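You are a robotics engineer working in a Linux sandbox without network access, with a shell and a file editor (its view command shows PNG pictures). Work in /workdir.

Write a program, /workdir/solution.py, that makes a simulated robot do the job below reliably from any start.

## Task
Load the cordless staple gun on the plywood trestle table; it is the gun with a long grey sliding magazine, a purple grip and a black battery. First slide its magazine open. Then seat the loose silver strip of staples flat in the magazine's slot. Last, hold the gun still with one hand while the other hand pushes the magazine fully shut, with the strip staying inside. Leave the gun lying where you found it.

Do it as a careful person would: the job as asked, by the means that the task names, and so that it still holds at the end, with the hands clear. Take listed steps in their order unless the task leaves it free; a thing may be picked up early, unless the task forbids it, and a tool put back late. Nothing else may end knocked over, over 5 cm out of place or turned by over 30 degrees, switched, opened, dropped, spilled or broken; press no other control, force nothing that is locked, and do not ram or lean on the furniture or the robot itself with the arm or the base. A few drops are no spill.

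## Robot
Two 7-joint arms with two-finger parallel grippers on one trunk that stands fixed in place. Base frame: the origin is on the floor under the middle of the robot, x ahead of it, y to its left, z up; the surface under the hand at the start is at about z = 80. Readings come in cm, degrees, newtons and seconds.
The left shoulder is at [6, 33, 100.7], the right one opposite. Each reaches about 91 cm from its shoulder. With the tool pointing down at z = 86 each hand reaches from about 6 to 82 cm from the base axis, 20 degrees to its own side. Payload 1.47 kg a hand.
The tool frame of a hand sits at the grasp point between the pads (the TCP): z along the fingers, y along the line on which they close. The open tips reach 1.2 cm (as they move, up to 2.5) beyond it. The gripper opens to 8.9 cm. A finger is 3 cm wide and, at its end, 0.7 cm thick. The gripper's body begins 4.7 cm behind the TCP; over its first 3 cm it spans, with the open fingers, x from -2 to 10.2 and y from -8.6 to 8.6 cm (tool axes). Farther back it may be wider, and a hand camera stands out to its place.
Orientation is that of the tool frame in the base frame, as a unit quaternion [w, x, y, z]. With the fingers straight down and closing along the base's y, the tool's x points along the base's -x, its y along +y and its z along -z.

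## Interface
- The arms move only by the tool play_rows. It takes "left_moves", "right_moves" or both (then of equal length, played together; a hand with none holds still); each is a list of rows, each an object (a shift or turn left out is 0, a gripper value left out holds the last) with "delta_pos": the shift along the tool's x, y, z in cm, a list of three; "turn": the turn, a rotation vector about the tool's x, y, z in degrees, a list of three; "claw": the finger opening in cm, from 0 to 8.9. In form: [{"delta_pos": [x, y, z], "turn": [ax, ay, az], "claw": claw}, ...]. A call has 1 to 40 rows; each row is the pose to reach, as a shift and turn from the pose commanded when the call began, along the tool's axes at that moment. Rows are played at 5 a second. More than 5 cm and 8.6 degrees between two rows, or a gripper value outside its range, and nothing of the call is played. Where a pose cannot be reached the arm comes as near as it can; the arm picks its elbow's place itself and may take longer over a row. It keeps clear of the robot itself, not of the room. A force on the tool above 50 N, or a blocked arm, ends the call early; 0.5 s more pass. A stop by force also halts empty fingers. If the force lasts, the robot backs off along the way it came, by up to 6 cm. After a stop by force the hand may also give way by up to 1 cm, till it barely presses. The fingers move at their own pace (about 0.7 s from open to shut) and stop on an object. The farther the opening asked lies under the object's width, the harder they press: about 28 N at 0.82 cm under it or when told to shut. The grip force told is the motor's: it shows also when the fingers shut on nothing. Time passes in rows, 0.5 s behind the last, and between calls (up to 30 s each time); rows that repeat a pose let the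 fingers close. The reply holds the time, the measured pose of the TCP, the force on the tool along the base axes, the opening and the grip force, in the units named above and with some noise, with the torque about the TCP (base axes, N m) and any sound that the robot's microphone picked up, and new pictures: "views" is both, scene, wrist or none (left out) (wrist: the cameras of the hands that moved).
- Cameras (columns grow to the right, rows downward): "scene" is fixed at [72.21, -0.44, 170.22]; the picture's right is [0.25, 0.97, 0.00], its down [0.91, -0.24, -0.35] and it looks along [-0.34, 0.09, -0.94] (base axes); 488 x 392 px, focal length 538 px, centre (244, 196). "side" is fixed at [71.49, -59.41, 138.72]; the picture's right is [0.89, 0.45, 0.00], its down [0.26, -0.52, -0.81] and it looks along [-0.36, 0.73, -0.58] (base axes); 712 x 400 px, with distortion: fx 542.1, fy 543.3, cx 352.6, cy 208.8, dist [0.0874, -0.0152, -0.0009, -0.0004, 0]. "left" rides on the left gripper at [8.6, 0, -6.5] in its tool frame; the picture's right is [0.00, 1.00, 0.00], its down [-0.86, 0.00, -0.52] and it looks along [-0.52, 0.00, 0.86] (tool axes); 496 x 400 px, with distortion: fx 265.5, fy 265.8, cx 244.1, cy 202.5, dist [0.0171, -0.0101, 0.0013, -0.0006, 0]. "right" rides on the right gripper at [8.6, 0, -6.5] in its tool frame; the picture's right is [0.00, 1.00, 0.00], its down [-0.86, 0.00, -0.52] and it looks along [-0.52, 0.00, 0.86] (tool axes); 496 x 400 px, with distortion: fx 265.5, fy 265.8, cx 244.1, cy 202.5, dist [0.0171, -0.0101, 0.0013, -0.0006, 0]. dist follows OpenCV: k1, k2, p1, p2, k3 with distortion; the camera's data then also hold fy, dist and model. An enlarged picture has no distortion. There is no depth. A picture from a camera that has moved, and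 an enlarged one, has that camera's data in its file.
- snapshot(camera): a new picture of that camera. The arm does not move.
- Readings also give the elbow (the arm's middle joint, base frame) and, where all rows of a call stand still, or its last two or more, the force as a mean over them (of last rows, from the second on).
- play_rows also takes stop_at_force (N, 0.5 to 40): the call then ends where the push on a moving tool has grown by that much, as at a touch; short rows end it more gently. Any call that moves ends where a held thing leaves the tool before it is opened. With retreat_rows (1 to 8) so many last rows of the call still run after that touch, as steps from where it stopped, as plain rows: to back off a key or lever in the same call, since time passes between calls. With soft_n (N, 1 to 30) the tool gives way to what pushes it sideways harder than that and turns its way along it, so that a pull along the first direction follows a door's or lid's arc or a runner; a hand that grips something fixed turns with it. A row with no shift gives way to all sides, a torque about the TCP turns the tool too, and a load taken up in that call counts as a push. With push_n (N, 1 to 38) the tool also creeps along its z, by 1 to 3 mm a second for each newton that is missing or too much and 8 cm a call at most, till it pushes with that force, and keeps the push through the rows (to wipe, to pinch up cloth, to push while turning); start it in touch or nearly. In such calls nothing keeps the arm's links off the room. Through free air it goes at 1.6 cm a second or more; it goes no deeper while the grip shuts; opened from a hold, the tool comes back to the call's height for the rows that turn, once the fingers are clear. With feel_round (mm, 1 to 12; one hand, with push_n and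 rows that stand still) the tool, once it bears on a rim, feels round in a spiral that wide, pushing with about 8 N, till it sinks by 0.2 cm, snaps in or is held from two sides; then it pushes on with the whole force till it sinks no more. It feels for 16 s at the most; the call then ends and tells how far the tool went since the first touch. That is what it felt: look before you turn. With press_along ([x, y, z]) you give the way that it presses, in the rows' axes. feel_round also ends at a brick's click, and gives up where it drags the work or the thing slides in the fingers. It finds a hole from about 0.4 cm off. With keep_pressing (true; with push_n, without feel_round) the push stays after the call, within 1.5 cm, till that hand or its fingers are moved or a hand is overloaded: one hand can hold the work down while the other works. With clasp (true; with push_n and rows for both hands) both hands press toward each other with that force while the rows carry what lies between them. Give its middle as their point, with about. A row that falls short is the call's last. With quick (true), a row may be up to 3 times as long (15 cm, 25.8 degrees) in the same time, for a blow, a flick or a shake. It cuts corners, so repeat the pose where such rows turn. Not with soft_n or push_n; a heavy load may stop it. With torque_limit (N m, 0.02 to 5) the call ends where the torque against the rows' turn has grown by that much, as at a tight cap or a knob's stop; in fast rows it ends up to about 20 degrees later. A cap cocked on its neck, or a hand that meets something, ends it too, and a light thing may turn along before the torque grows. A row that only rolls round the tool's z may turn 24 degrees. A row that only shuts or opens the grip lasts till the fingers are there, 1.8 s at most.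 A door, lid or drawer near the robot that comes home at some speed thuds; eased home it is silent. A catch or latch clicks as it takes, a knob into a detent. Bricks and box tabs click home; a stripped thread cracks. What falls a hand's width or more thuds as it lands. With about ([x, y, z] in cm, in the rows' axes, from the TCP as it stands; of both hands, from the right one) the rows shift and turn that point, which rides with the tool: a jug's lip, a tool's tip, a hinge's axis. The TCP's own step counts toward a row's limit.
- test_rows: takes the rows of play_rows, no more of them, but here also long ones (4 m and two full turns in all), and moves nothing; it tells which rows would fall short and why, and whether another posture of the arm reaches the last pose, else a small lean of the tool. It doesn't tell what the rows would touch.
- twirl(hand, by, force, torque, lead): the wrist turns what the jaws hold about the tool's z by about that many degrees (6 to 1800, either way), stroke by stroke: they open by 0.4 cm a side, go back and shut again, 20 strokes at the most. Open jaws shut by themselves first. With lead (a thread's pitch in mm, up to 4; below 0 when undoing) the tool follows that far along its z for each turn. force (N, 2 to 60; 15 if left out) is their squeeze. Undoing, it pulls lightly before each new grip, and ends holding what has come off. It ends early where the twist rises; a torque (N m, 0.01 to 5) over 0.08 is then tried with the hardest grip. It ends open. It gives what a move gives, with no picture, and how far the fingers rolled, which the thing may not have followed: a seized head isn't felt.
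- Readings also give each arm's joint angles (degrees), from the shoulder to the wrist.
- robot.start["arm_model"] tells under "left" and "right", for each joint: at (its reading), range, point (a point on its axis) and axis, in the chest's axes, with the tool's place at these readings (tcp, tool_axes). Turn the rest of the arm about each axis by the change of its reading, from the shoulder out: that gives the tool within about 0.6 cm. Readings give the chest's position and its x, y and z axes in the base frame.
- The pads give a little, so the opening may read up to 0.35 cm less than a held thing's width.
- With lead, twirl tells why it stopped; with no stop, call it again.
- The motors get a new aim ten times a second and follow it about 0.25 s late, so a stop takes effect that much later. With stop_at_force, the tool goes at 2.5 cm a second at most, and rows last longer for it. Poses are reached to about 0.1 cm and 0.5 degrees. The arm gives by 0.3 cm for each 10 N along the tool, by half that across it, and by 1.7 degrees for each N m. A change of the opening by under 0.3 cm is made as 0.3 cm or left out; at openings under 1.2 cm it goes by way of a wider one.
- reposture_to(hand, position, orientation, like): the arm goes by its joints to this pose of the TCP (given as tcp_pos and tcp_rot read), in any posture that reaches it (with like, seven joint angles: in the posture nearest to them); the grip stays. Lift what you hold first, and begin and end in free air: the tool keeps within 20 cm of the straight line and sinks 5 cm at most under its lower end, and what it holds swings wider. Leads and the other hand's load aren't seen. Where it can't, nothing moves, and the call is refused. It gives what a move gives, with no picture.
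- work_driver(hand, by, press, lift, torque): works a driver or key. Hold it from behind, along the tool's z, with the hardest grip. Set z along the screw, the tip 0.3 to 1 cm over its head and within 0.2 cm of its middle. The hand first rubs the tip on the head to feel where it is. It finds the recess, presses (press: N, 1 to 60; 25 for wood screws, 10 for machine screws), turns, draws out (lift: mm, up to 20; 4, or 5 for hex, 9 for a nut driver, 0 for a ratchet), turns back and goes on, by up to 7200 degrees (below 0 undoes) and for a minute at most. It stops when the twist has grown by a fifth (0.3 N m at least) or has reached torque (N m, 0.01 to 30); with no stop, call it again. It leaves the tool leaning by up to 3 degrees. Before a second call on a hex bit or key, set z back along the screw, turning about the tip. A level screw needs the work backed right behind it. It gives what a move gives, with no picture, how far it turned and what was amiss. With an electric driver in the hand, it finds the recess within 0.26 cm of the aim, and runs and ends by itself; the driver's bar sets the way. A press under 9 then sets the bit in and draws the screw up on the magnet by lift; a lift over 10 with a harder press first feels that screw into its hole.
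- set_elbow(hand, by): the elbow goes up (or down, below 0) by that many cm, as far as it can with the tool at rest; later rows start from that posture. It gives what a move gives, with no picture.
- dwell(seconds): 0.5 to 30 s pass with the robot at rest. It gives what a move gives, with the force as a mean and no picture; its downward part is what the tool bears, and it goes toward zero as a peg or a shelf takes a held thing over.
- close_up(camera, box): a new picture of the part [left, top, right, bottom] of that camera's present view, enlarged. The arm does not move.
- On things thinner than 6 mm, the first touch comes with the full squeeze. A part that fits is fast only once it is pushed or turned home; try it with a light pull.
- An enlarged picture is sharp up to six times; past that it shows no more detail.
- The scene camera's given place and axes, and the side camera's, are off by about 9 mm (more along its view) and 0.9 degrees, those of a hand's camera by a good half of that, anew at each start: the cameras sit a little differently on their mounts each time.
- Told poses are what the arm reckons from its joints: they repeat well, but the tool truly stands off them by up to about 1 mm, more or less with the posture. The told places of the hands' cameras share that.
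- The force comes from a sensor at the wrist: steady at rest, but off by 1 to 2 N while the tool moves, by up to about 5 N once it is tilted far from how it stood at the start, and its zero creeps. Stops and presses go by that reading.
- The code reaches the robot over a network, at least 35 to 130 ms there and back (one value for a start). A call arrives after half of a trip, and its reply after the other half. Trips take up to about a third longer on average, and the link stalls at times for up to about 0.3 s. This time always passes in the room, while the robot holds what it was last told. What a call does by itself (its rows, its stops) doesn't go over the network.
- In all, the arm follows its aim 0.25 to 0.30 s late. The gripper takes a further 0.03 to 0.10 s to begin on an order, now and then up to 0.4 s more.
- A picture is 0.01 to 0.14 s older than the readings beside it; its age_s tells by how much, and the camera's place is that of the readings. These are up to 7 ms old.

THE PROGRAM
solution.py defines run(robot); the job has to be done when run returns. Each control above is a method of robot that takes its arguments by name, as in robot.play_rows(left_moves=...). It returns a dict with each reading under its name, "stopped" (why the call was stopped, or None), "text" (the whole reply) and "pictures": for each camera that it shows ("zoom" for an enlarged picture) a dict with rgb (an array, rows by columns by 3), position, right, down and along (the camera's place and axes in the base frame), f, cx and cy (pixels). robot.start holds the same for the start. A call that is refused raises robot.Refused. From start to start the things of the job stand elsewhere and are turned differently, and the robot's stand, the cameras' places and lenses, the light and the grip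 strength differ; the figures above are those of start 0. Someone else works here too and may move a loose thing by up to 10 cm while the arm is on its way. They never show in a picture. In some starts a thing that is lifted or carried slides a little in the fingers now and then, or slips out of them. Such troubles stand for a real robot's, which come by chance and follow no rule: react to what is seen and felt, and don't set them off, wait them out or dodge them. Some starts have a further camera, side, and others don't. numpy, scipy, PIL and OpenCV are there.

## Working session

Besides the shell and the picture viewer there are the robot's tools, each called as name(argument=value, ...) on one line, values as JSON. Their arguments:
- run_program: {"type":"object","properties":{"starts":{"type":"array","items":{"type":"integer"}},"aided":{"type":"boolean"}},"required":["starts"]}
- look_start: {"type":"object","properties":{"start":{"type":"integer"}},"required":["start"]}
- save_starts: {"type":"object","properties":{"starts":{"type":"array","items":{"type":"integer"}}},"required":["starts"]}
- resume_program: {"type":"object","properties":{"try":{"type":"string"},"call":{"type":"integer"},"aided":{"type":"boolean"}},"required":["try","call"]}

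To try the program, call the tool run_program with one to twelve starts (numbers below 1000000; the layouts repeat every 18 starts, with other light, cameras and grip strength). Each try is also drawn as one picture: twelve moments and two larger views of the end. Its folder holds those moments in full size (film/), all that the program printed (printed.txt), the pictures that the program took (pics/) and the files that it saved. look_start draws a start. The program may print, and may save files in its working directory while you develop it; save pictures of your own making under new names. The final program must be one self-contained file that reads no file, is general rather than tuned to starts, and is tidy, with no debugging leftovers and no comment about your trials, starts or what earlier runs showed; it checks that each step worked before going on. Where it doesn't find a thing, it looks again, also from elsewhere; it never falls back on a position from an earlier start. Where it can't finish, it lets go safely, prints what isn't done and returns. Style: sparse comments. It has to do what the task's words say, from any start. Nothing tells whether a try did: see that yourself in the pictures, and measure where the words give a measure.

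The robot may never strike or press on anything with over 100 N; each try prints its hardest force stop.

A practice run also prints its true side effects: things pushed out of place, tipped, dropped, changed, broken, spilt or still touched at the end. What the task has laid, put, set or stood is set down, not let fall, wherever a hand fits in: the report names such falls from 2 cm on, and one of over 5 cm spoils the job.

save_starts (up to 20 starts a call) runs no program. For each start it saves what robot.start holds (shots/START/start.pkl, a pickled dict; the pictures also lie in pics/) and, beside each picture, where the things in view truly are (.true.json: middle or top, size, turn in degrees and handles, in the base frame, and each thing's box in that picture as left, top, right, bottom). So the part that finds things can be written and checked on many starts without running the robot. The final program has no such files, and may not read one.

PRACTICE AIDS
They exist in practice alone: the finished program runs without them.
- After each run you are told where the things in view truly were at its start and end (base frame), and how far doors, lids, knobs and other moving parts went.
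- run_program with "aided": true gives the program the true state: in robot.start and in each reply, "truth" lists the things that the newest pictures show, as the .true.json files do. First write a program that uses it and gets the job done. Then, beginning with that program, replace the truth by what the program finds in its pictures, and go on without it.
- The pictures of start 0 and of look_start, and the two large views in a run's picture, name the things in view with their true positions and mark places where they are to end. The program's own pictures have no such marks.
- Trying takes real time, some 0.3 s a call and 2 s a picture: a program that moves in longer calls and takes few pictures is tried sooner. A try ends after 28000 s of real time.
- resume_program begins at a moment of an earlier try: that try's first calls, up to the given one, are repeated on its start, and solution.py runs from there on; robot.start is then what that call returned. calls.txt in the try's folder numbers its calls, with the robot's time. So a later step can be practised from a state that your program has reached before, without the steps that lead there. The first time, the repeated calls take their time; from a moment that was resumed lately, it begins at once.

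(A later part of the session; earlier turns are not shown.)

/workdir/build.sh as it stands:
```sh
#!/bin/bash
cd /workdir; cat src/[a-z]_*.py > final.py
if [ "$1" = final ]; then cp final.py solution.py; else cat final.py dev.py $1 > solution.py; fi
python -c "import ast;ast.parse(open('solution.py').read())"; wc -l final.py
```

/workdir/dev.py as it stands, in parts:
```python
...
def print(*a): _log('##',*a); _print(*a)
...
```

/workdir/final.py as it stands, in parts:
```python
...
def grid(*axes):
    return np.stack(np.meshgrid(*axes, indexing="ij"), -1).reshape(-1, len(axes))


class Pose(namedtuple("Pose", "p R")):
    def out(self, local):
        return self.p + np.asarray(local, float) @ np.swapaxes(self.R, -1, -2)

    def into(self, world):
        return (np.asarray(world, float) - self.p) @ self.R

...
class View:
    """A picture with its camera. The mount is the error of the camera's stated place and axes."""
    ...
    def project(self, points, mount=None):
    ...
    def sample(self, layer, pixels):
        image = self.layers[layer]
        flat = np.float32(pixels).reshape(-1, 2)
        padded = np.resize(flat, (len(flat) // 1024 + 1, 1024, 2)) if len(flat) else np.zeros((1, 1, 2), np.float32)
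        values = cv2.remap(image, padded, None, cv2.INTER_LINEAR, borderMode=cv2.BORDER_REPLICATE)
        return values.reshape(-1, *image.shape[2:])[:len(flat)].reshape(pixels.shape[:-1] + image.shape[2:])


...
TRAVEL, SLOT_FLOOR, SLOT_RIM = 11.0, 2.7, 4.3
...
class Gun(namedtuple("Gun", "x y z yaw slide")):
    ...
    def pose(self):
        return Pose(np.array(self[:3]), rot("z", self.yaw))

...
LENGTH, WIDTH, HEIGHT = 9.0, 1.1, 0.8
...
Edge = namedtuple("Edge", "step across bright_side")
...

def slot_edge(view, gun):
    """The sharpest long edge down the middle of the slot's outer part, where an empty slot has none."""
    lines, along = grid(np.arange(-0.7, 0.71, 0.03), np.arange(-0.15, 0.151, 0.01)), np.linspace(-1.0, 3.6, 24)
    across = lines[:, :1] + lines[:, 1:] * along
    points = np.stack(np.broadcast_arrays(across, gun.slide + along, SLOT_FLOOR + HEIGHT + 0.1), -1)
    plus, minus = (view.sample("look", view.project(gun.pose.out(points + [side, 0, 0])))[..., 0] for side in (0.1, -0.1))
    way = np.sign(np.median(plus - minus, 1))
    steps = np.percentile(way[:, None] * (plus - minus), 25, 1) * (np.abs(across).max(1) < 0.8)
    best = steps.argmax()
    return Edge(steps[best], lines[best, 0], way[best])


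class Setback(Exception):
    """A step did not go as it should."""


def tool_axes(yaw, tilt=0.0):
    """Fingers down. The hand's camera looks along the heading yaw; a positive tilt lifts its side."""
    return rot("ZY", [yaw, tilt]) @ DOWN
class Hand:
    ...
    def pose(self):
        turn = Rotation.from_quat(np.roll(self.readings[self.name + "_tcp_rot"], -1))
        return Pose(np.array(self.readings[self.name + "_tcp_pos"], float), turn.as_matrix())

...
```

```bash
cd /workdir && cat src/e_job.py
```

```text
HOLD_POINT, HOUSING_WIDTH = np.array([-4.2, -9.5, 3.4]), 5.6
TAB_POINT = np.array([0.0, 6.2, 7.3])
BESIDE_SLOT = np.array([5.2, TRAVEL, 0.0])
TRAVEL_HEIGHT, CARRY_HEIGHT = 12.0, 2.4
ATTEMPTS = 14

# The fingers do not fit into the slot. They take the strip at a tilt, so that one end of it
# stands out below them and can be set on the slot's floor before they open.
PICK_TILT = 12.0
Grasp = namedtuple("Grasp", "yaw offset claw room")


def yaw_of(pose):
    return np.degrees(np.arctan2(pose.R[1, 0], pose.R[0, 0]))


def surface_points(boxes, spacing=0.5):
    return np.concatenate([grid(*[np.linspace(a, b, int((b - a) / spacing) + 2) for a, b in zip(box.low, box.high)])
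                           for box in boxes])


class Job:
    def __init__(self, robot):
        self.robot, self.readings = robot, dict(robot.start)
        self.hands = [Hand(robot, name, self.readings) for name in ("left", "right")]
        self.worker, self.holder = self.hands
        self.gun, self.table = None, TABLE_GUESS
        self.strip_was, self.bad_grasps = None, []
        self.carrying = self.covered = self.flat = False

    def gun_yaw(self, turn=0.0, period=180.0, about=180.0, hand=None):
        return (hand or self.worker).handy(self.gun.yaw + turn, period, about)

    def park(self, hand):
        hand.rise(self.table + TRAVEL_HEIGHT + 1)
        hand.move([35, 38 * hand.side, self.table + 25], 180 * hand.side)

    def fixed_views(self):
        for camera in self.robot.start["pictures"].keys() & {"scene", "side"}:
            yield View(self.robot.snapshot(camera=camera)["pictures"][camera])

    # The gun

    def gun_searches(self):
        if self.gun is None:
            yield [View(picture) for picture in self.robot.start["pictures"].values()]
        for hand in self.hands:
            self.park(hand)
        yield list(self.fixed_views())
        for hand in self.hands[::-1]:
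            for x, y in ((45, 8), (45, 35), (65, 20)):
                yield [hand.look_at(np.array([x, y * hand.side, self.table]), 180 * hand.side, 20, 42)]
            self.park(hand)

    def find_gun(self):
        """Find the gun, then fix its pose and the working hand's camera mount from four sides."""
        for views in self.gun_searches():
            score, gun = max((spot_gun(view, self.table) for view in views), key=lambda found: found[0])
            if score > 0.6 and self.measure_gun(gun):
                return
        raise Setback("the staple gun was not found")

    def measure_gun(self, gun):
        self.worker, self.holder = self.hands if abs(wrap(gun.yaw)) < 90 else self.hands[::-1]
        hand = self.worker
        self.park(self.holder)
        hand.rise(self.table + TRAVEL_HEIGHT)
        views = [hand.look_at(gun.pose.out([x, y, 3]), yaw * hand.side, tilt, 29, claw=8.9) for x, y, yaw, tilt in
                 ((-7, 10, 10, 0), (-7, -6, 10, 20), (-14, 1, 95, 20), (-5, -7, 180, 30), (-6, 12, 180, 0))]
        score, gun = spot_gun(views[-2], self.table)
        gun = spot_tab(views[-1], gun) if score > 0.6 else None
        if gun is None:
            return False
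        gun, mount, match = fit_gun(views, gun, hand.mount, calibrate=True)
        if match > 0.6:
            self.gun, self.table, hand.mount = gun, gun.z, mount
        return match > 0.6

    def refit_gun(self, view):
        rough = spot_tab(view, self.gun)
        if rough is not None:
            gun, _, match = fit_gun([view], rough, self.worker.mount)
            if match > 0.45:
                self.gun = gun
                return True
        return False

    def check_gun(self):
        """Look where the gun lies now and how far its magazine is out."""
        self.worker.rise(self.table + TRAVEL_HEIGHT)
        if self.gun is None or not self.refit_gun(
                self.worker.look_at(self.gun.pose.out([-6, 3, 3]), self.gun_yaw(), 10, 26, claw=8.9)):
            self.find_gun()

    def gun_still_there(self, view):
        """Whether the parts of the gun that are in the picture still cover the wood."""
        tops = self.gun.pose.out(np.concatenate(
            [grid(np.linspace(box.low[0] + 0.6, box.high[0] - 0.6, 3), np.linspace(box.low[1] + 0.5, box.high[1] - 0.5, 3),
                  [box.high[2] - 0.2]) for name, box in self.gun.parts.items() if name not in ("nose", "tray")]))
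        tops = tops[view.shows(tops)]
        return len(tops) < 8 or share(view, "is_wood", tops) < 0.35

    def hold_gun(self):
        """The holder takes the gun by its housing while the worker watches from over the tab."""
        holder, worker = self.holder, self.worker
        worker.reach(self.over_tab(5.0), self.gun_yaw(), claw=3.5)
        point, yaw = self.gun.pose.out(HOLD_POINT), self.gun_yaw(hand=holder)
        holder.reach(point + UP * 9, yaw, claw=8.2)
        holder.reach(point + UP * 4.5)
        if not self.gun_still_there(worker.look()):
            raise Setback("the gun is no longer where it was")
        holder.reach(point, step=0.5, touch=8)
        if abs(holder.set_claw(HOUSING_WIDTH - 1.6) - HOUSING_WIDTH) > 0.5:
            raise Setback("the hand did not get hold of the gun")
        if not self.refit_gun(worker.look()):
            raise Setback("the tab is not where it was")

    def over_tab(self, by=0.0, slide=None):
        return self.gun.pose.out(TAB_POINT + SLIDE * (self.gun.slide if slide is None else slide) + UP * by)

    def take_tab(self):
        self.hold_gun()
        self.worker.reach(self.over_tab(1.5), self.gun_yaw())
        self.worker.reach(self.over_tab(), step=0.4, touch=5)
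        self.worker.set_claw(1.5)

    def tab_slide(self):
        return self.gun.pose.into(self.worker.pose.p)[1] - TAB_POINT[1]

    def let_go(self):
        """Set down what is carried, open both hands and take them clear."""
        worker, holder, clear = self.worker, self.holder, self.table + TRAVEL_HEIGHT
        if self.carrying:
            worker.move(worker.pose.p + UP * (self.table - worker.tip_height), step=0.3, touch=2.5)
            self.carrying = False
        if worker.pose.p[2] < clear - 2 and 0.5 < worker.gap < 2.4:
            worker.set_claw(2.6)
        worker.rise(clear)
        if holder.pose.p[2] < clear:
            holder.set_claw(8.2)
        if abs(holder.pose.p[1]) < 36 or holder.pose.p[2] < clear:
            self.park(holder)

    def open_magazine(self):
        if self.gun.slide > TRAVEL - 0.7:
            return
        self.take_tab()
        self.worker.move(self.over_tab(slide=TRAVEL - 0.7), step=0.5, touch=40)
        self.worker.move(self.over_tab(slide=TRAVEL + 1.0), step=0.2, touch=6)
        self.let_go()
        self.check_gun()
        if self.gun.slide < TRAVEL - 0.7:
            raise Setback(f"the magazine came out only {self.gun.slide:.1f} cm")

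    def shut_magazine(self):
        self.take_tab()
        if self.gun.slide > 1.5:
            self.worker.move(self.over_tab(slide=1.0), step=0.5, touch=25)
        for force in (15, 27, 40):
            self.worker.move(self.over_tab(slide=-1.6), step=0.15, touch=force)
            if "click" in self.readings["text"] or self.tab_slide() < -1.0:
                break
        self.let_go()
        self.check_gun()
        if self.gun.slide > 0.2:
            raise Setback(f"the magazine is still {self.gun.slide:.1f} cm open")

    # The strip

    def strip_searches(self):
        hand, gun = self.worker, self.gun
        looks = [(gun.pose.out([x, y, 0]), turn, tilt, 37) for x, y, turn, tilt in
                 ((-3, 25, 0, 20), (-5, 22, 90, 20), (-12, 30, 0, 30), (8, 28, 0, 15), (-5, 0, 0, 25), (6, 8, 0, 0),
                  (-14, 12, 90, 20), (-5, 40, 0, 20), (-5, -20, 0, 20), (-5, 24, 45, 5), (-5, 10, -45, 25))]
        if self.strip_was is not None:
            looks = [(np.r_[self.strip_was[:2], gun.z], turn, 20, 28) for turn in (90, 0)] + looks
        for point, turn, tilt, distance in looks:
            hand.rise(self.table + TRAVEL_HEIGHT)
            view = hand.look_at(point, self.gun_yaw(turn, about=150), tilt, distance, claw=8.9)
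            yield spot_strips(view, gun, point, 24)

    def find_strip(self):
        """Look for the strip, from one place after another, and end with the hand over its grasp."""
        for least in (0.68, 0.52):
            not_strips = []
            for sightings in self.strip_searches():
                for pose, score in sightings[:2]:
                    if score > least - 0.06 and all(np.linalg.norm(pose.p - p) > 2 for p in not_strips):
                        found = self.hover_over(pose, least - 0.08)
                        if found is not None:
                            return found
                        not_strips.append(pose.p)
            if self.gun.slide > TRAVEL / 2:
                break
        self.covered = True
        raise Setback("the strip was not found")

    def hover_over(self, strip, least):
        """The strip as seen from over its grasp, with that grasp; None if it is not there."""
        hand = self.worker
        for _ in range(4):
            grasp = self.choose_grasp(strip)
            hand.rise(self.table + TRAVEL_HEIGHT - 1)
            hand.move(self.grasp_point(strip, grasp) + UP * 8.5, grasp.yaw, PICK_TILT, claw=grasp.claw)
            sightings = spot_strips(hand.look(), self.gun, strip.p, 15)
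            if not sightings or sightings[0].score < least:
                return None
            moved, strip = np.linalg.norm(sightings[0].pose.p - strip.p), sightings[0].pose
            if moved < 1.5:
                return strip, self.choose_grasp(strip, grasp.yaw)
        return None

    def grasp_point(self, strip, grasp):
        """Where the TCP is when the tilted fingertips are down at the table."""
        tips = np.r_[strip.p[:2], self.table + FINGER_WIDTH / 2 * np.sin(np.radians(PICK_TILT))]
        return tips + heading(grasp.yaw) * grasp.offset - tool_axes(grasp.yaw, PICK_TILT)[:, 2] * TIP

    def choose_grasp(self, strip, near=None):
        """As close to the strip's middle as leaves the fingers clear of the gun."""
        hand, options = self.worker, []
        first = hand.handy(yaw_of(strip), 180, 90)
        yaws = (first, first + 180 * hand.side) if near is None else (near + wrap(first - near, 180),)
        for claw in (3.0, 2.0):
            fingers = surface_points(finger_boxes(claw))
            for yaw, offset in grid(yaws, [0.2, 1.2, 2.4, 3.4, -1.2, -2.4, -3.4]):
                point = self.grasp_point(strip, Grasp(yaw, offset, claw, None))
                room = self.gun.clearance(Pose(point, tool_axes(yaw, PICK_TILT)).out(fingers)).min()
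                cost = (3 * abs(offset) + (3 - claw) + abs(abs(yaw) - 110) / 90 + 10 * (abs(yaw) > 235)
                        + 40 * max(0.0, 0.5 - room)
                        + 12 * sum(np.linalg.norm(point - bad) < 0.8 for bad in self.bad_grasps))
                options.append((cost, Grasp(yaw, offset, claw, room)))
        return min(options)[1]

    def confirm_strip(self, strip):
        found, score = fit_lying_strip(self.worker.look(), strip, self.gun)
        if score < 0.45:
            raise Setback("the strip is no longer where it was")
        return found

    def pick_strip(self):
        """Pinch the strip with the fingertips at the table. Returns its pose in the tool's frame."""
        hand = self.worker
        strip, grasp = self.find_strip()
        self.strip_was = strip.p
        if grasp.room < 0.15:
            self.covered = True
            raise Setback("there is no room for the fingers beside the strip")
        point = self.grasp_point(strip, grasp)
        hand.reach(point + UP * 6.5, grasp.yaw, PICK_TILT, claw=grasp.claw)
        if hand.move(point + UP * 2, step=0.5, touch=4):
            strip = self.confirm_strip(strip)
            grasp = grasp._replace(yaw=grasp.yaw + wrap(yaw_of(strip) - grasp.yaw, 180))
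            point = self.grasp_point(strip, grasp)
            if (hand.move(point + UP * 1.2, grasp.yaw, PICK_TILT, step=0.5, touch=4)
                    and not hand.move(point - UP * 0.5, step=0.2, touch=3) and hand.tip_height < self.table + 0.35):
                self.table = hand.tip_height
        if hand.tip_height > self.table + 0.35:
            self.bad_grasps.append(point)
            raise Setback("the fingers met something beside the strip")
        hand.move(self.grasp_point(strip, grasp) + UP * 0.05)
        strip = self.confirm_strip(strip)
        gap = hand.set_claw(0)
        if not 0.6 < gap < 1.35:
            raise Setback("the fingers missed the strip")
        if gap < (WIDTH + HEIGHT) / 2:
            self.tip_over_on_table()
            raise Setback("the strip lay on its side")
        self.carrying = True
        return Pose(hand.pose.into(np.r_[strip.p[:2], self.table + HEIGHT / 2]) * [1, 0, 1], tool_axes(0, PICK_TILT).T)

    def stroke(self, start, front, length, claw):
        """Press the inner edge of the front finger on the top of a strip that stands on its side, and draw it."""
        hand = self.worker
        point = start - front * claw / 2 + UP * (TIP + WIDTH - 0.22)
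        yaw = hand.yaw + wrap(np.degrees(np.arctan2(-front[0], front[1])) - hand.yaw, 180)
        hand.move(np.r_[hand.pose.p[:2], point[2] + 1.2])
        hand.reach(point + UP * 1.2, yaw, claw=claw)
        hand.move(point, step=0.25, touch=15)
        hand.move(point + front * length, step=0.2, touch=15)

    def tip_over_on_table(self):
        hand = self.worker
        hand.set_claw(1.6)
        start = np.r_[hand.pose.out([0, 0, TIP])[:2], self.table]
        front = max((heading(hand.yaw + 90), heading(hand.yaw - 90)), key=lambda way: self.gun.clearance(start + way))
        self.stroke(start, front, 1.3, 1.6)

    def carry(self, path, **options):
        arrived = self.worker.follow(path, claw=0, **options)
        self.strip_was = self.worker.pose.p
        if self.worker.gap < 0.6:
            self.carrying = False
            raise Setback("the strip slipped out of the fingers")
        return arrived

    def route(self, held, goal):
        """A low way for the held strip to the goal (x, y, yaw), round the tab or else over the gun."""
        hand, gun = self.worker, self.gun
        load = np.r_[held.out(grid(np.linspace(-LENGTH / 2, LENGTH / 2, 13), [-WIDTH / 2, WIDTH / 2], [-HEIGHT / 2])),
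                     surface_points(finger_boxes(WIDTH), 1.0)]
        base = self.table + CARRY_HEIGHT - (load @ tool_axes(0, PICK_TILT)[2]).min()
        start, lifts, routes = np.r_[hand.pose.p[:2], hand.yaw], np.arange(0, 4.6, 0.5), []
        lane_y = gun.parts["tab"].high[1] + LENGTH / 2 + 1.8
        lane_x = np.linspace(gun.pose.into(hand.pose.p)[0], BESIDE_SLOT[0], 6)
        lane = gun.pose.out(grid(lane_x, [lane_y], [0]))[:, :2]
        for first in (start[:2], *lane[:4]):
            for last in (goal[:2], lane[-1]):
                corners = np.array([start, [*first, start[2]], [*last, goal[2]], goal])
                states = np.concatenate([np.linspace(a, b, int(np.max(np.abs(b - a) / [2, 2, 6.5])) + 2)[1:]
                                         for a, b in zip(corners, corners[1:])])
                needed = []
                for x, y, yaw in states:
                    points = Pose(np.array([x, y, base]), tool_axes(yaw, PICK_TILT)).out(load)
                    blocked = gun.clearance(points + lifts[:, None, None] * UP).min(1) < 0.8
                    needed.append(lifts[blocked].max(initial=-0.5) + 0.5)
                needed = maximum_filter1d(needed, 3, mode="nearest")
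                path = np.c_[states[:, :2], base + needed, states[:, 2], np.full(len(states), PICK_TILT)]
                routes.append((np.sum(1 + 2 * needed), [[*start[:2], path[0, 2], start[2], PICK_TILT], *path]))
        return min(routes, key=lambda found: found[0])[1]

    def fetch_strip(self):
        """Bring the strip beside the place of the open slot. Returns its pose in the tool's frame."""
        held, yaw = self.pick_strip(), self.gun_yaw(90, about=100)
        goal = self.gun.pose.out(BESIDE_SLOT) - tool_axes(yaw, PICK_TILT) @ held.p
        if not self.carry(self.route(held, np.r_[goal[:2], yaw]), step=3.0):
            raise Setback("the hand did not get beside the slot")
        return held

    def uncover_strip(self):
        """Run the magazine part of the way in, off the strip, and lay the strip out of its way."""
        if self.gun.slide > TRAVEL / 2:
            self.take_tab()
            self.worker.move(self.over_tab(slide=2.0), step=0.5, touch=25)
            self.let_go()
            self.check_gun()
        self.fetch_strip()
        self.let_go()
        self.covered = False

    def check_hold(self, held):
        """Where the strip sits in the fingers now; it may have slid."""
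        hand = self.worker
        view = hand.look()
        if not self.gun_still_there(view):
            raise Setback("the gun is no longer where it was")
        expected = Pose(hand.pose.out(held.p), hand.pose.R @ held.R)
        found, score = fit_strip(view, expected, (0.8, 0.15, 0.7, 12, 1.2), length=2.6)
        level_at = hand.tilt + np.degrees(np.arcsin(found.R[2, 0]))
        held = Pose(hand.pose.into(found.p) * [1, 0, 1], tool_axes(0, level_at).T)
        if score < 0.6 or abs(level_at - PICK_TILT) > 7 or abs(held.p[0]) > 2:
            raise Setback("the strip does not sit well in the fingers")
        return held

    def seat_strip(self, held):
        """Take the strip over the slot, set its low end on the slot's floor and let it lie down."""
        hand, gun = self.worker, self.gun
        yaw, depth = hand.yaw, SLOT_RIM - SLOT_FLOOR
        toe, tips = held.out([-LENGTH / 2, 0, -HEIGHT / 2]), grid([-FINGER_WIDTH / 2, FINGER_WIDTH / 2], [0], [TIP])
        tilt = min(np.arange(-20, 10, 0.5), key=lambda t: abs(((tips - toe) @ tool_axes(0, t)[2]).min() - depth - 0.2))
        floor = np.r_[gun.pose.out([0, gun.slide, 0])[:2], self.table + SLOT_FLOOR] - heading(yaw) * (LENGTH / 2 - 0.35)

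        def toe_at(above, tilt):
            return np.r_[floor + UP * above - tool_axes(yaw, tilt) @ toe, yaw, tilt]

        over = toe_at(depth + 0.7, PICK_TILT)
        if not self.carry([[*hand.pose.p[:2], *over[2:]], over, toe_at(0.7, tilt)], step=1.5):
            raise Setback("the hand did not get over the slot")
        self.carry([toe_at(-0.5, tilt)], step=0.15, touch=2.5)
        hand.set_claw(2.2)
        self.carrying = False

    def look_into_slot(self):
        self.worker.rise(self.table + TRAVEL_HEIGHT - 1)
        slot = self.gun.pose.out([0, self.gun.slide, SLOT_FLOOR])
        return slot_edge(self.worker.look_at(slot, self.gun_yaw(), 17, 17, claw=5), self.gun)

    def strip_in_slot(self):
        return self.look_into_slot().step > 0.35

    def feel_slot(self):
        """The height over the slot's floor at which the shut fingertips meet something."""
        hand, floor = self.worker, self.gun.pose.out([0, self.gun.slide, 0])
        floor[2] = self.table + SLOT_FLOOR + TIP
        hand.reach(floor + UP * 5, self.gun_yaw(90, about=100), claw=0)
        hand.move(floor + UP * 2.2, step=0.5, touch=2.5)
        hand.move(floor + UP * 0.3, step=0.1, touch=2)
        height = hand.pose.p[2] - floor[2]
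        hand.rise(self.table + TRAVEL_HEIGHT - 1)
        return height

    def tip_over_in_slot(self):
        """Draw a strip that stands on its side against the nearer wall, then tip it away from that wall."""
        gun, edge = self.gun, self.look_into_slot()
        across = edge.across + edge.bright_side * HEIGHT / 2
        front = gun.pose.R[:, 0] * -np.copysign(1, across)
        floor = np.r_[gun.pose.out([0, gun.slide, 0])[:2], self.table + SLOT_FLOOR]
        self.worker.reach(floor + UP * (TIP + 5), self.gun_yaw(90, about=100), claw=3.6)
        if abs(across) < 0.6:
            self.stroke(floor - front * (abs(across) + HEIGHT / 2), front, abs(across) - 0.75, 3.6)
        self.stroke(floor - front * 0.8, front, 1.0, 3.6)

    def advance(self):
        """Take the job as far as it goes from whatever state it is in."""
        self.check_gun()
        if self.strip_was is None or not self.strip_in_slot():
            self.flat = False
            if self.covered:
                self.uncover_strip()
            self.open_magazine()
            self.seat_strip(self.check_hold(self.fetch_strip()))
            self.check_gun()
            if not self.strip_in_slot():
                raise Setback("the strip is not in the slot")
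        if not self.flat:
            self.open_magazine()
            self.flat = self.feel_slot() < (WIDTH + HEIGHT) / 2 - 0.05
            if not self.flat:
                self.tip_over_in_slot()
                raise Setback("the strip did not lie flat in the slot")
        self.shut_magazine()
        if not self.strip_in_slot():
            raise Setback("the strip did not stay in the slot")


def run(robot):
    job, trouble = Job(robot), None
    for _ in range(ATTEMPTS):
        try:
            job.advance()
            trouble = None
            break
        except (Setback, robot.Refused) as error:
            trouble = error
            print("Setback:", error)
            job.let_go()
    job.worker.rise(job.table + 22)
    print("The gun is loaded and shut." if trouble is None else f"The gun is not loaded and shut: {trouble}.")
```

```bash
cd /workdir && cat t_slot2.py && cat dev.py && cat lg.sh
```

```text
import pickle,glob,sys
from final import *
def mk(d): return View(d,d['mount'],Pose(*d['tool']),d['gap'])
S=[]
for f in sorted(sum([glob.glob(f'runs/{g}/data.pkl') for g in ('012*','013*','02*')],[])):
    for d in pickle.load(open(f,'rb')):
        if d['name'].startswith(('strip_in_slot','look_into')):
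            g=Gun(*d['gun']); S.append((mk(d),g,g.pose.into(d['truth']['staple strip']['centre'])[2]>2))
def edge(view,gun,d,k,mid,pc,w):
    lines, along = grid(np.arange(-mid, mid+.01, 0.03), np.arange(-0.15, 0.151, 0.01)), np.linspace(-2.3, 2.3, 12)
    across = lines[:, :1] + lines[:, 1:] * along
    points = np.stack(np.broadcast_arrays(across, gun.slide + 1.3+along, SLOT_FLOOR + HEIGHT + 0.1), -1)
    f=lambda o: np.mean([view.sample("look", view.project(gun.pose.out(points + [o, y, 0])))@[1,-w] for y in(-.14,0,.14)],0)
    s=f(d)-f(-d)
    if k: s=s-k*(f(2.5*d)-f(-2.5*d)-s)/1.5
    way=np.sign(np.median(s,1))
    return np.percentile(way[:,None]*s,pc,1).max()
for a in [(.1,0,.6,25,0),(.1,1,.6,25,0),(.08,1,.6,25,0),(.1,1,.6,25,.5),(.1,1,.6,10,0),(.1,0,.5,25,0),(.1,.6,.55,25,0)]:
    r=[(edge(v,g,*a),t) for v,g,t in S]
    print(a,'empty',np.round(sorted(x for x,t in r if not t)[-4:],2),'in',np.round(sorted(x for x,t in r if t)[:12],2))


import pickle as _pk, functools as _ft, time as _tm, traceback as _tb
_D=[]; _J=[]; _T={}; _R={}
def _log(*a):
    with open('log.txt','a') as f: f.write(' '.join(str(x) for x in a)+'\n')
_print=print
def print(*a): _log('##',*a); _print(*a)
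def _tr(r):
    for t in r.get('truth') or []: _T[t['name']+('#top' if 'top' in t else '')]=t
def _ts():
    s=_T.get('staple strip'); g=_T.get('staple gun magazine#top'); m=_T.get('staple gun magazine')
    return f"T strip {s and (s['centre'],s['yaw'],s['tilt'])} slot {g and g['top']} {m and m.get('now')}" if _T else ''
def _fmt(x):
    if isinstance(x,Gun): return 'Gun'+str(np.round(x,2).tolist())
    if isinstance(x,Pose): return f"P{np.round(x.p,2).tolist()}y{yaw_of(x):.0f}p{np.degrees(np.arcsin(np.clip(x.R[2,0],-1,1))):.1f}"
    if isinstance(x,(tuple,list)): return '('+', '.join(_fmt(a) for a in x[:3 if isinstance(x,list) else 9])+')'
    if isinstance(x,np.ndarray): return str(np.round(x,2).tolist())
    if isinstance(x,(float,np.floating)): return f"{x:.2f}"
    if isinstance(x,View): return 'view'
    return str(x)
def _wrap(o,n):
    f=globals()[n] if o is None else getattr(o,n)
    def w(*a,**k):
        r=f(*a,**k); _log(f"t{_R['r'].get('t')}",n,_fmt(r),_ts() if o is not None else ''); return r
    if o is None: globals()[n]=w
    else: setattr(o,n,w)
for _n in('fit_gun','spot_strips'): _wrap(None,_n)
for _n in('hold_gun','open_magazine','shut_magazine','hover_over','confirm_strip','pick_strip','check_hold','fetch_strip','uncover_strip','tip_over_on_table','tip_over_in_slot','seat_strip','look_into_slot','feel_slot','gun_still_there'): _wrap(Job,_n)
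_fs=fit_strip
def fit_strip(*a,**k):
    import inspect
    r=_fs(*a,**k); n=inspect.stack()[1].function
    if n in('check_hold','strip_in_slot'): _log('  fit',n,_fmt(r))
    return r
_cs=fit_lying_strip
def fit_lying_strip(*a,**k):
    import inspect
    r=_cs(*a,**k); n=inspect.stack()[1].function
    if n=='confirm_strip': _log('  fit',n,_fmt(r))
    return r
_play=Hand.play
def _p(self,rows,**o):
    r=_play(self,rows,**o); R=self.readings; _R['r']=R; _tr(R)
    rg=np.array(R['arm_model'][self.name]['range']); q=np.array(R[self.name+'_joint angles']); mg=np.minimum(q-rg[:,0],rg[:,1]-q)
    import inspect
    _J.append((self.name,[f.function for f in inspect.stack()[1:7] if f.function not in('w','follow','move','reach','rise','carry','look_at','set_claw','<listcomp>')][0],q,mg,self.pose.p,self.yaw))
    if r or 'out of reach' in R['text'] or 'heard' in R['text']:
        _log(f"t{R['t']}",self.name,o,R[self.name+'_tcp_pos'],'F',R[self.name+'_wrist_force'],'gap',self.gap,str(R['stopped'])[:70],[x[:200] for x in R['text'].split('\n') if 'out of reach' in x or 'heard' in x],_ts() if 'left the tool' in R['text'] else '')
    return r
Hand.play=_p
def _look(self):
    r=self.robot.snapshot(camera=self.name); p=r['pictures'][self.name]; _tr(r)
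    import inspect
    name='/'.join(f.function for f in inspect.stack()[1:5] if f.function not in('w','look_at','<listcomp>','run','_run'))
    _D.append(dict(p,name=name,tool=tuple(self.pose),gap=self.gap,mount=self.mount.copy(),truth=dict(_T),gun=_R['job'].gun and tuple(_R['job'].gun)))
    return View(p,self.mount,self.pose,self.gap)
Hand.look=_look
_init=Job.__init__
def _i(self,robot): _init(self,robot); _R['job']=self; _R['r']=self.readings
Job.__init__=_i
_run=run
def run(robot):
    try: (globals().get('_experiment') or _run)(robot)
    except Exception: _log(_tb.format_exc()); raise
    finally:
        _pk.dump(_D,open('data.pkl','wb')); _pk.dump(_J,open('joints.pkl','wb')); _log('end',_R['r'].get('t'),_ts())
#!/bin/bash
# lg.sh runglob pattern
for d in runs/$1; do echo "== $d"; grep -E "$2" $d/log.txt | sed -E 's/stopped in row [0-9]+ \([a-z]+ hand\): the force on the tool changed by as muc?h?/F-stop/; s/ slot \[.*//; s/stop_at_force/f/' | cut -c1-${3:-200}; done
```

```bash
cd /workdir && cat src/a_geom.py src/b_gun.py src/d_hand.py
```

```text
"""Load the staple gun: open its magazine, seat the strip, hold the gun and shut it.

Lengths are in cm and angles in degrees. The gun's frame lies on the table under the middle
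of the shut slot; the magazine opens along its y, and the grip is on its -x side.
"""
from collections import namedtuple

import cv2
import numpy as np
from scipy.ndimage import maximum_filter1d
from scipy.optimize import least_squares
from scipy.spatial.transform import Rotation

UP = np.array([0.0, 0.0, 1.0])
DOWN = np.diag([-1.0, 1.0, -1.0])
TABLE_GUESS = 80.0
FINGER_WIDTH, TIP = 3.0, 2.5
HAND_CAMERA, FREE_SIGHT = np.array([8.6, 0.0, -6.5]), np.array([-0.29, 0.0, 0.957])


def rot(axis, angle):
    return Rotation.from_euler(axis, angle, degrees=True).as_matrix()


def heading(yaw):
    return np.array([np.cos(np.radians(yaw)), np.sin(np.radians(yaw)), 0.0])


def wrap(angle, period=360.0):
    return (angle + period / 2) % period - period / 2


def unit(v):
    return v / np.maximum(np.linalg.norm(v, axis=-1, keepdims=True), 1e-9)


def grid(*axes):
    return np.stack(np.meshgrid(*axes, indexing="ij"), -1).reshape(-1, len(axes))


class Pose(namedtuple("Pose", "p R")):
    def out(self, local):
        return self.p + np.asarray(local, float) @ np.swapaxes(self.R, -1, -2)

    def into(self, world):
        return (np.asarray(world, float) - self.p) @ self.R

    def shifted(self, by):
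        return Pose(self.p + by, self.R)


class Box:
    """A box with rounded edges, given in the frame of the thing that it is part of."""

    def __init__(self, x, y, z, radius=0.0, colour=None):
        self.low, self.high = np.array([x, y, z], float).T
        self.radius, self.colour = radius, colour

    @property
    def middle(self):
        return (self.low + self.high) / 2

    def shifted(self, by):
        return Box(*np.array([self.low + by, self.high + by]).T, self.radius, self.colour)

    def distance(self, points):
        beyond = np.abs(points - self.middle) - (self.high - self.low) / 2 + self.radius
        return np.linalg.norm(np.maximum(beyond, 0), axis=-1) + np.minimum(beyond.max(-1), 0) - self.radius

    def hides(self, points, eye, margin=0.0):
        way = eye - points
        way = np.where(np.abs(way) < 1e-9, 1e-9, way)
        a, b = (self.low - margin - points) / way, (self.high + margin - points) / way
        return np.maximum(np.minimum(a, b).max(-1), 0) < np.minimum(np.maximum(a, b).min(-1), 1)

    def outline(self, eye, spacing):
        """Points on the silhouette seen from eye, with outward normals and edge directions."""
        half, axes = (self.high - self.low) / 2 - self.radius, np.eye(3)
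        found = [np.empty((0, 3, 3))]
        for k in range(3):
            i, j = (k + 1) % 3, (k + 2) % 3
            count = max(2, int(2 * half[k] / spacing))
            along = ((np.arange(count) + 0.5) / count * 2 - 1) * half[k]
            for si, sj in grid([-1, 1], [-1, 1]):
                edge = self.middle + si * half[i] * axes[i] + sj * half[j] * axes[j]
                a, b = si * (eye - edge)[i], sj * (eye - edge)[j]
                spread = np.arccos(min(1.0, self.radius / max(np.hypot(a, b), 1e-6)))
                for angle in np.arctan2(b, a) + np.array([-spread, spread]):
                    if np.cos(angle) >= 0 and np.sin(angle) >= 0:
                        normal = si * np.cos(angle) * axes[i] + sj * np.sin(angle) * axes[j]
                        points = edge + self.radius * normal + along[:, None] * axes[k]
                        found.append(np.stack(np.broadcast_arrays(points, normal, axes[k]), 1))
        return np.concatenate(found).transpose(1, 0, 2)


def tip_reach(gap):
    """How far the fingertips stand beyond the TCP."""
    return float(np.interp(gap, [2.5, 4.0, 6.0, 8.9], [2.5, 2.4, 2.1, 1.2]))


def finger_boxes(gap):
    tip, boxes = tip_reach(gap), []
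    for side in (-1, 1):
        for width, thick, start, end in ((1.5, 0.7, 0, 1.9), (1.5, 1.3, 1.7, 4.3), (1.7, 1.9, 4.1, 5.4), (2, 3.4, 5.2, 8)):
            span = sorted([side * gap / 2, side * (gap / 2 + thick)])
            boxes.append(Box((-width, width), span, (tip - end, tip - start)))
    return boxes


class View:
    """A picture with its camera. The mount is the error of the camera's stated place and axes."""

    def __init__(self, picture, mount=None, tool=None, gap=None):
        self.rgb = np.asarray(picture["rgb"], np.float32)
        self.stated = Pose(np.array(picture["position"], float),
                           np.array([picture[k] for k in ("right", "down", "along")], float).T)
        self.focal = np.array([picture["f"], picture.get("fy") or picture["f"]])
        self.centre = np.array([picture["cx"], picture["cy"]])
        self.dist = np.zeros(5) if picture.get("dist") is None else np.array(picture["dist"], float)
        self.mount = np.zeros(6) if mount is None else mount
        self.tool, self.gap = tool, gap
        self.size = np.array(self.rgb.shape[1::-1])
        self.layers = colour_layers(self.rgb)

    def camera(self, mount=None):
        mount = self.mount if mount is None else mount
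        turn = Rotation.from_rotvec(mount[3:], degrees=True).as_matrix()
        return Pose(self.stated.out(mount[:3]), self.stated.R @ turn)

    def project(self, points, mount=None):
        local = self.camera(mount).into(points)
        depth = np.maximum(local[..., 2], 0.1)
        x, y = np.clip(local[..., 0] / depth, -1.6, 1.6), np.clip(local[..., 1] / depth, -1.6, 1.6)
        k1, k2, p1, p2, k3 = self.dist
        r2 = x * x + y * y
        scale = 1 + r2 * (k1 + r2 * (k2 + r2 * k3))
        bent = np.stack([x * scale + 2 * p1 * x * y + p2 * (r2 + 2 * x * x),
                         y * scale + 2 * p2 * x * y + p1 * (r2 + 2 * y * y)], -1)
        return bent * self.focal + self.centre

    def on_plane(self, pixel, z):
        matrix = np.array([[self.focal[0], 0, self.centre[0]], [0, self.focal[1], self.centre[1]], [0, 0, 1]])
        ideal = cv2.undistortPoints(np.array([[pixel]], float), matrix, self.dist).ravel()
        camera = self.camera()
        ray = camera.R @ np.append(ideal, 1)
        return camera.p + ray * (z - camera.p[2]) / min(ray[2], -0.05)

    def shows(self, points):
        """Which points lie in the picture and are not behind the fingers."""
        pixels = self.project(points)
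        seen = np.all((pixels > 2) & (pixels < self.size - 3), -1)
        if self.tool is not None:
            local, eye = self.tool.into(points), self.tool.into(self.camera().p)
            for box in finger_boxes(self.gap):
                seen &= ~box.hides(local, eye, 0.15)
        return seen

    def sample(self, layer, pixels):
        image = self.layers[layer]
        flat = np.float32(pixels).reshape(-1, 2)
        padded = np.resize(flat, (len(flat) // 1024 + 1, 1024, 2)) if len(flat) else np.zeros((1, 1, 2), np.float32)
        values = cv2.remap(image, padded, None, cv2.INTER_LINEAR, borderMode=cv2.BORDER_REPLICATE)
        return values.reshape(-1, *image.shape[2:])[:len(flat)].reshape(pixels.shape[:-1] + image.shape[2:])


def colour_layers(rgb):
    """Colour measures that are near zero on the plywood, whatever the camera's cast."""
    coarse = cv2.blur(rgb, (5, 5))[::4, ::4].reshape(-1, 3) + 1
    r, g, b = coarse.T
    woody = (g > 0.8 * np.percentile(g, 70)) & (b < 0.93 * r) & (b > 0.6 * r) & (g > 0.8 * r)
    wood = np.median(coarse[woody], 0) if woody.sum() > 50 else np.array([190.0, 175.0, 148.0])
    r, g, b = np.moveaxis(rgb / np.float32(wood), -1, 0)
    light = (r + g + b) / 3
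    grey, purple = b - (r + g) / 2, (r + b) / 2 - g
    metal = (b - r) / (light + 0.15)
    return {"grey": grey, "yellow": -grey, "purple": purple, "metal": metal,
            "look": cv2.GaussianBlur(np.dstack([np.log(light + 0.1), 3 * metal]), (0, 0), 0.5),
            "is_yellow": np.float32((b < 0.62 * g) & (r < 1.36 * g) & (g > 0.3)),
            "is_purple": np.float32((r > 1.22 * g + 0.02) & (b > 1.5 * g + 0.04)),
            "is_grey": np.float32(b > 1.12 * r), "is_black": np.float32(light < 0.5),
            "is_wood": np.float32((light > 0.35) & (grey < 0.05 * light) & (grey > -0.22 * light))}


def find_edges(view, layer, world, normals, tangents, reach, least):
    """Along each normal, the place where the layer falls most steeply."""
    pixels = view.project(world)
    along = unit(view.project(world + 0.05 * tangents) - pixels)
    across = along[:, ::-1] * [1, -1]
    across *= np.sign(np.sum(across * (view.project(world + 0.05 * normals) - pixels), -1))[:, None]
    steps = np.arange(-reach - 1.5, reach + 1.51, 0.5)
    line = pixels[:, None] + steps[:, None] * across[:, None]
    profile = np.mean([view.sample(layer, line + s * along[:, None]) for s in (-2, -1, 0, 1, 2)], 0)
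    fall = profile[:, :-4] - profile[:, 4:]
    steps = steps[2:-2]
    peaks = (fall[:, 1:-1] >= fall[:, :-2]) & (fall[:, 1:-1] >= fall[:, 2:])
    merit = peaks * fall[:, 1:-1] * np.exp(-(steps[1:-1] / reach) ** 2)
    rows, best = np.arange(len(world)), merit.argmax(1) + 1
    before, top, after = (fall[rows, best + k] for k in (-1, 0, 1))
    offset = steps[best] + 0.25 * np.clip((after - before) / np.maximum(2 * top - before - after, 1e-6), -1, 1)
    return across, pixels + offset[:, None] * across, (top > least) & (merit.max(1) > 0)


GUN_PARTS = {
    "housing": Box((-15.37, -0.9), (-12.38, -6.7), (0.0, 5.3), 2.0, "grey"),
    "handle": Box((-13.7, -9.9), (-8.0, 5.5), (0.8, 4.4), 1.5),
    "collar": Box((-14.3, -9.32), (5.5, 8.02), (0.2, 5.15), 0.65, "purple"),
    "battery": Box((-14.3, -9.3), (8.05, 13.8), (0.1, 5.1), 0.6),
    "catch": Box((-12.92, -10.7), (10.63, 13.26), (4.95, 5.7), 0.25, "yellow"),
    "trigger": Box((-9.45, -8.36), (-5.76, -3.25), (1.6, 3.0), 0.2, "yellow"),
    "strut": Box((-9.9, -1.4), (6.0, 8.0), (0.6, 2.4), 0.2),
    "rail": Box((-1.8, 1.8), (-7.5, 7.9), (0.5, 2.3), 0.2),
    "nose": Box((-1.9, 5.1), (-11.0, -8.5), (1.5, 3.7)),
    "tray": Box((-1.4, 1.4), (-5.4, 5.4), (2.4, 4.3)),
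    "tab": Box((-1.6, 1.6), (5.7, 6.71), (2.42, 5.68), 0.3, "yellow"),
}
GUN_MARKS = (
    ("is_purple", grid([-13, -11.8, -10.6], [6.3, 7.2], [5.1])),
    ("is_yellow", grid([-12.4, -11.2], [11.3, 12.6], [5.7])),
    ("is_yellow", grid([-8.9], [-5.1, -4.5, -3.9], [2.8])),
    ("is_black", grid([-12.5, -11.1], [-5, -2, 1, 4], [4.2])),
    ("is_grey", grid([-13, -8, -3], [-11.3, -7.7], [4.6])),
)
TRAVEL, SLOT_FLOOR, SLOT_RIM = 11.0, 2.7, 4.3
SLIDE = np.array([0.0, 1.0, 0.0])


class Gun(namedtuple("Gun", "x y z yaw slide")):
    @property
    def pose(self):
        return Pose(np.array(self[:3]), rot("z", self.yaw))

    @property
    def parts(self):
        return {name: box.shifted(SLIDE * self.slide) if name in ("tray", "tab") else box
                for name, box in GUN_PARTS.items()}

    def clearance(self, points):
        local = self.pose.into(points)
        return np.min([box.distance(local) for box in self.parts.values()], 0)

    def hides(self, points, eye, but=None, margin=0.0):
        points, eye = self.pose.into(points), self.pose.into(eye)
        return np.any([box.hides(points, eye, margin) for name, box in self.parts.items() if name != but], 0)


def share(view, layer, points):
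    return np.mean(view.sample(layer, view.project(points)) * view.shows(points), -1)


def spot_gun(view, table):
    """The rough pose of the gun in one picture, tried around each purple patch, and its score."""
    _, _, stats, middles = cv2.connectedComponentsWithStats(np.uint8(view.layers["is_purple"]))
    best, trials = (0.0, None), grid(np.linspace(-2, 2, 9), np.linspace(-2, 2, 9), np.arange(-180, 180, 3.0))
    turns = rot("z", trials[:, 2:])
    for k in 1 + np.argsort(-stats[1:, cv2.CC_STAT_AREA])[:5]:
        if stats[k, cv2.CC_STAT_AREA] < 25:
            break
        collar = view.on_plane(middles[k], table + 4.5) * [1, 1, 0] + UP * table
        origins = collar + trials * [1, 1, 0] - turns @ (GUN_PARTS["collar"].middle * [1, 1, 0])
        scores = np.mean([share(view, layer, origins[:, None] + points @ turns.transpose(0, 2, 1))
                          for layer, points in GUN_MARKS], 0)
        top = scores > scores.max() - 0.03
        yaw = trials[scores.argmax(), 2]
        if scores.max() > best[0]:
            best = scores.max(), Gun(*origins[top].mean(0), yaw + wrap(trials[top, 2] - yaw).mean(), 0.0)
    return best


def spot_tab(view, gun):
    """The gun with its magazine as far out as the yellow tab shows it, or None."""
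    slides = np.arange(-1.5, TRAVEL + 1.6, 0.1)
    top = grid([-1, -0.5, 0, 0.5, 1], [5.9, 6.2, 6.5], [5.6])
    scores = share(view, "is_yellow", gun.pose.out(top + slides[:, None, None] * SLIDE))
    return gun._replace(slide=slides[scores > scores.max() - 0.05].mean()) if scores.max() > 0.5 else None


def gun_edges(view, gun, reach):
    """Outline points of the coloured parts and where the picture has them."""
    eye, found = view.camera().p, []
    for name, box in gun.parts.items():
        if box.colour:
            points, normals, tangents = box.outline(gun.pose.into(eye), 0.4)
            world = gun.pose.out(points)
            seen = view.shows(world) & ~gun.hides(world, eye, name, 0.05) & (points[:, 2] > 0.5)
            if seen.any():
                edges = find_edges(view, box.colour, world[seen], normals[seen] @ gun.pose.R.T,
                                   tangents[seen] @ gun.pose.R.T, reach, 0.04 if box.colour == "grey" else 0.07)
                sliding = np.full(seen.sum(), name == "tab")
                found.append((points[seen] - np.outer(sliding, SLIDE * gun.slide), sliding, *edges))
    return [np.concatenate(column) for column in zip(*found)]


def fit_gun(views, gun, mount, calibrate=False):
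    """Fit the gun's outline to the pictures; to calibrate frees its height and the camera's mount too.

    Returns the gun, the mount and the share of the outline that matches.
    """
    start = np.r_[gun, mount]
    leeway = np.array([1, 1, 2, 3, 1, 0.5, 0.5, 0.6, 0.6, 0.6, 0.6])
    free = np.arange(11) if calibrate else np.array([0, 1, 3, 4])

    def unpack(change):
        state = start.copy()
        state[free] += change * leeway[free]
        return Gun(*state[:5]), state[5:]

    def misses(change):
        trial, trial_mount = unpack(change)
        return np.concatenate([np.sum(across * (view.project(
            trial.pose.out(points + np.outer(sliding, SLIDE * trial.slide)), trial_mount) - pixels), -1)
            for view, (points, sliding, across, pixels, _) in seen])

    change = np.zeros(len(free))
    for reach in (18, 12, 7, 4, 3):
        gun, mount = unpack(change)
        for view in views:
            view.mount = mount
        seen = [(view, edges) for view in views if (edges := gun_edges(view, gun, reach))]
        if not seen:
            return gun, mount, 0.0
        good = np.concatenate([edges[4] for _, edges in seen])
        change = least_squares(lambda c: np.r_[misses(c)[good], c], change, loss="cauchy",
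                               f_scale=max(0.7, reach / 4), max_nfev=12).x
    return *unpack(change), np.sum(good & (np.abs(misses(change)) < 1.5)) / max(len(good), 40)


class Setback(Exception):
    """A step did not go as it should."""


def tool_axes(yaw, tilt=0.0):
    """Fingers down. The hand's camera looks along the heading yaw; a positive tilt lifts its side."""
    return rot("ZY", [yaw, tilt]) @ DOWN


class Hand:
    def __init__(self, robot, name, readings):
        self.robot, self.name, self.readings = robot, name, readings
        self.side = 1 if name == "left" else -1
        self.mount = np.zeros(6)
        self.read_angles(0.0)

    @property
    def pose(self):
        turn = Rotation.from_quat(np.roll(self.readings[self.name + "_tcp_rot"], -1))
        return Pose(np.array(self.readings[self.name + "_tcp_pos"], float), turn.as_matrix())

    @property
    def gap(self):
        return self.readings[self.name + "_finger_gap"]

    @property
    def tip_height(self):
        return self.pose.out(grid([-FINGER_WIDTH / 2, FINGER_WIDTH / 2], [0], [tip_reach(self.gap)]))[:, 2].min()

    def read_angles(self, near):
        yaw, self.tilt, _ = Rotation.from_matrix(self.pose.R @ DOWN).as_euler("ZYX", degrees=True)
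        self.yaw = near + wrap(yaw - near)

    def handy(self, yaw, period=360.0, about=120.0):
        """The like yaw that suits this wrist's range best."""
        return self.side * about + wrap(yaw - self.side * about, period)

    def play(self, rows, **options):
        self.readings.update(self.robot.play_rows(**{self.name + "_moves": rows}, **options))
        return bool(self.readings["stopped"])

    def follow(self, path, claw=None, step=4.0, touch=None):
        """Go through waypoints (x, y, z, yaw, tilt). True on arrival, False when stopped or out of reach."""
        corners = np.array([[*self.pose.p, self.yaw, self.tilt], *path], float)
        points = []
        for a, b in zip(corners, corners[1:]):
            count = int(max(np.linalg.norm((b - a)[:3]) / step, np.linalg.norm((b - a)[3:]) / 7)) + 1
            points += [a + (b - a) * (k + 1) / count for k in range(count)]
        points.append(points[-1])
        while points:
            here, rows = self.pose, []
            while points and len(rows) < 40 and abs(points[0][3] - self.yaw) < 130:
                point = points.pop(0)
                turn = Rotation.from_matrix(here.R.T @ tool_axes(*point[3:])).as_rotvec(degrees=True)
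                rows.append({"delta_pos": here.into(point[:3]).tolist(), "turn": turn.tolist()})
                if claw is not None:
                    rows[-1]["claw"] = float(claw)
            stopped = self.play(rows, **({} if touch is None else {"stop_at_force": touch}))
            self.read_angles((self.yaw + point[3]) / 2)
            if stopped or np.linalg.norm(self.pose.p - point[:3]) > 0.9 or abs(self.yaw - point[3]) > 4:
                return False
        return True

    def move(self, point, yaw=None, tilt=0.0, **options):
        """Go straight to the point; without a yaw the hand keeps its angles."""
        return self.follow([[*point, *((self.yaw, self.tilt) if yaw is None else (yaw, tilt))]], **options)

    def reach(self, point, yaw=None, tilt=0.0, **options):
        if not self.move(point, yaw, tilt, **options):
            raise Setback(f"the {self.name} hand did not get to {np.round(point, 1)}")

    def rise(self, height):
        if self.pose.p[2] < height - 0.5:
            self.move(np.r_[self.pose.p[:2], height])

    def set_claw(self, opening):
        self.play([{"claw": float(opening)}] * 3)
        return self.gap

    def look(self):
        picture = self.robot.snapshot(camera=self.name)["pictures"][self.name]
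        return View(picture, self.mount, self.pose, self.gap)

    def look_at(self, point, yaw, tilt, distance, claw=None):
        """A picture with the point in the part that the fingers leave free."""
        axes = tool_axes(yaw, tilt)
        self.move(point - axes @ (distance * FREE_SIGHT + HAND_CAMERA), yaw, tilt, claw=claw)
        return self.look()
```

```bash
cd /workdir && python - <<'E'
s=open('src/c_strip.py').read()
i=s.index('def slot_edge')
s=s[:i]+'''def slot_edge(view, gun):
    """The sharpest long edge down the middle of the slot's outer part, where an empty slot has only soft shade."""
    lines, along = grid(np.arange(-0.6, 0.61, 0.03), np.arange(-0.15, 0.151, 0.01)), np.linspace(-2.3, 2.3, 12)
    across = lines[:, :1] + lines[:, 1:] * along
    points = np.stack(np.broadcast_arrays(across, gun.slide + 1.3 + along, SLOT_FLOOR + HEIGHT + 0.1), -1)

    def rise(span):
        plus, minus = (np.mean([view.sample("look", view.project(gun.pose.out(points + [x, y, 0])))
                                for y in (-0.14, 0, 0.14)], 0) for x in (span, -span))
        return (plus - minus) @ [1, -0.5]

    narrow, wide = rise(0.1), rise(0.25)
    sharp = narrow - (wide - narrow) / 1.5
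    way = np.sign(np.median(sharp, 1))
    steps = np.percentile(way[:, None] * sharp, 25, 1)
    best = steps.argmax()
    return Edge(steps[best], lines[best] @ [1, -1.3], way[best])
'''
open('src/c_strip.py','w').write(s)
s=open('src/e_job.py').read()
s=s.replace('.step > 0.35','.step > 0.13')
open('src/e_job.py','w').write(s)
E
./build.sh && cat > t_slot3.py <<'E'
import pickle,glob,sys
from final import *
def mk(d): return View(d,d['mount'],Pose(*d['tool']),d['gap'])
R=[]
for f in sorted(sum([glob.glob(f'runs/{g}/data.pkl') for g in sys.argv[1:]],[])):
    for d in pickle.load(open(f,'rb')):
        if d['name'].startswith(('strip_in_slot','look_into')):
            g=Gun(*d['gun']); t=d['truth'].get('staple strip')
            e=slot_edge(mk(d),g)
            c=g.pose.into(t['centre']) if t else np.zeros(3)
            R.append((e.step,c[2]>2))
            if c[2]>3.2: print(f,np.round(e,2),np.round(c,2), round(e.across+e.bright_side*.4,2))
print('empty',np.round(sorted(x for x,t in R if not t)[-6:],2),'in',np.round(sorted(x for x,t in R if t)[:12],2))
E
python t_slot3.py '012*' '013*' '02*'
```

```text
986 final.py
runs/012_start3/data.pkl [ 1.26  0.49 -1.  ] [-0.02 11.2   3.24] 0.09
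runs/012_start3/data.pkl [ 1.21  0.45 -1.  ] [-0.06 -0.03  3.24] 0.05
runs/013_start10/data.pkl [ 1.15  0.53 -1.  ] [ 0.09 11.05  3.33] 0.13
runs/013_start10/data.pkl [ 1.19 -0.54  1.  ] [ 0.05 -0.18  3.33] -0.14
runs/013_start2/data.pkl [ 0.64  0.27 -1.  ] [-0.21 11.21  3.2 ] -0.13
runs/013_start2/data.pkl [ 0.58  0.27 -1.  ] [-0.23 -0.09  3.2 ] -0.13
runs/013_start6/data.pkl [ 1.16  0.6  -1.  ] [ 0.07 11.33  3.21] 0.2
runs/013_start6/data.pkl [ 1.2  -0.48  1.  ] [0.06 0.29 3.21] -0.08
runs/022_start16/data.pkl [ 0.98 -0.48  1.  ] [1.000e-02 1.083e+01 3.210e+00] -0.08
runs/022_start16/data.pkl [ 0.95 -0.48  1.  ] [1.000e-02 1.073e+01 3.210e+00] -0.08
runs/023_start17/data.pkl [ 1.04 -0.48  1.  ] [-1.000e-02  1.125e+01  3.240e+00] -0.08
runs/023_start17/data.pkl [1.06 0.15 1.  ] [ 0.59 11.25  3.24] 0.55
runs/023_start17/data.pkl [ 1.13 -0.26  1.  ] [ 0.29 11.25  3.24] 0.14
runs/023_start17/data.pkl [ 0.41  0.09 -1.  ] [-0.41 11.26  3.24] -0.31
runs/023_start17/data.pkl [ 0.35 -0.27 -1.  ] [-0.81 11.36  3.24] -0.67
runs/023_start17/data.pkl [ 0.38 -0.03 -1.  ] [-0.71 11.36  3.24] -0.43
runs/023_start2/data.pkl [ 1.11 -0.59  1.  ] [-0.06 11.08  3.26] -0.19
runs/023_start2/data.pkl [ 1.3  -0.45  1.  ] [ 0.14 11.08  3.26] -0.05
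runs/023_start2/data.pkl [ 0.39 -0.24 -1.  ] [-0.66 11.08  3.26] -0.64
runs/023_start2/data.pkl [ 0.34 -0.35 -1.  ] [-0.76 11.08  3.26] -0.75
runs/023_start2/data.pkl [ 0.34 -0.37 -1.  ] [-0.76 11.08  3.26] -0.77
runs/023_start2/data.pkl [ 0.36 -0.1  -1.  ] [-0.56 11.08  3.26] -0.5
empty [0.04 0.04 0.04 0.04 0.04 0.05] in [0.27 0.29 0.3  0.32 0.34 0.34 0.35 0.36 0.38 0.38 0.39 0.41]
```

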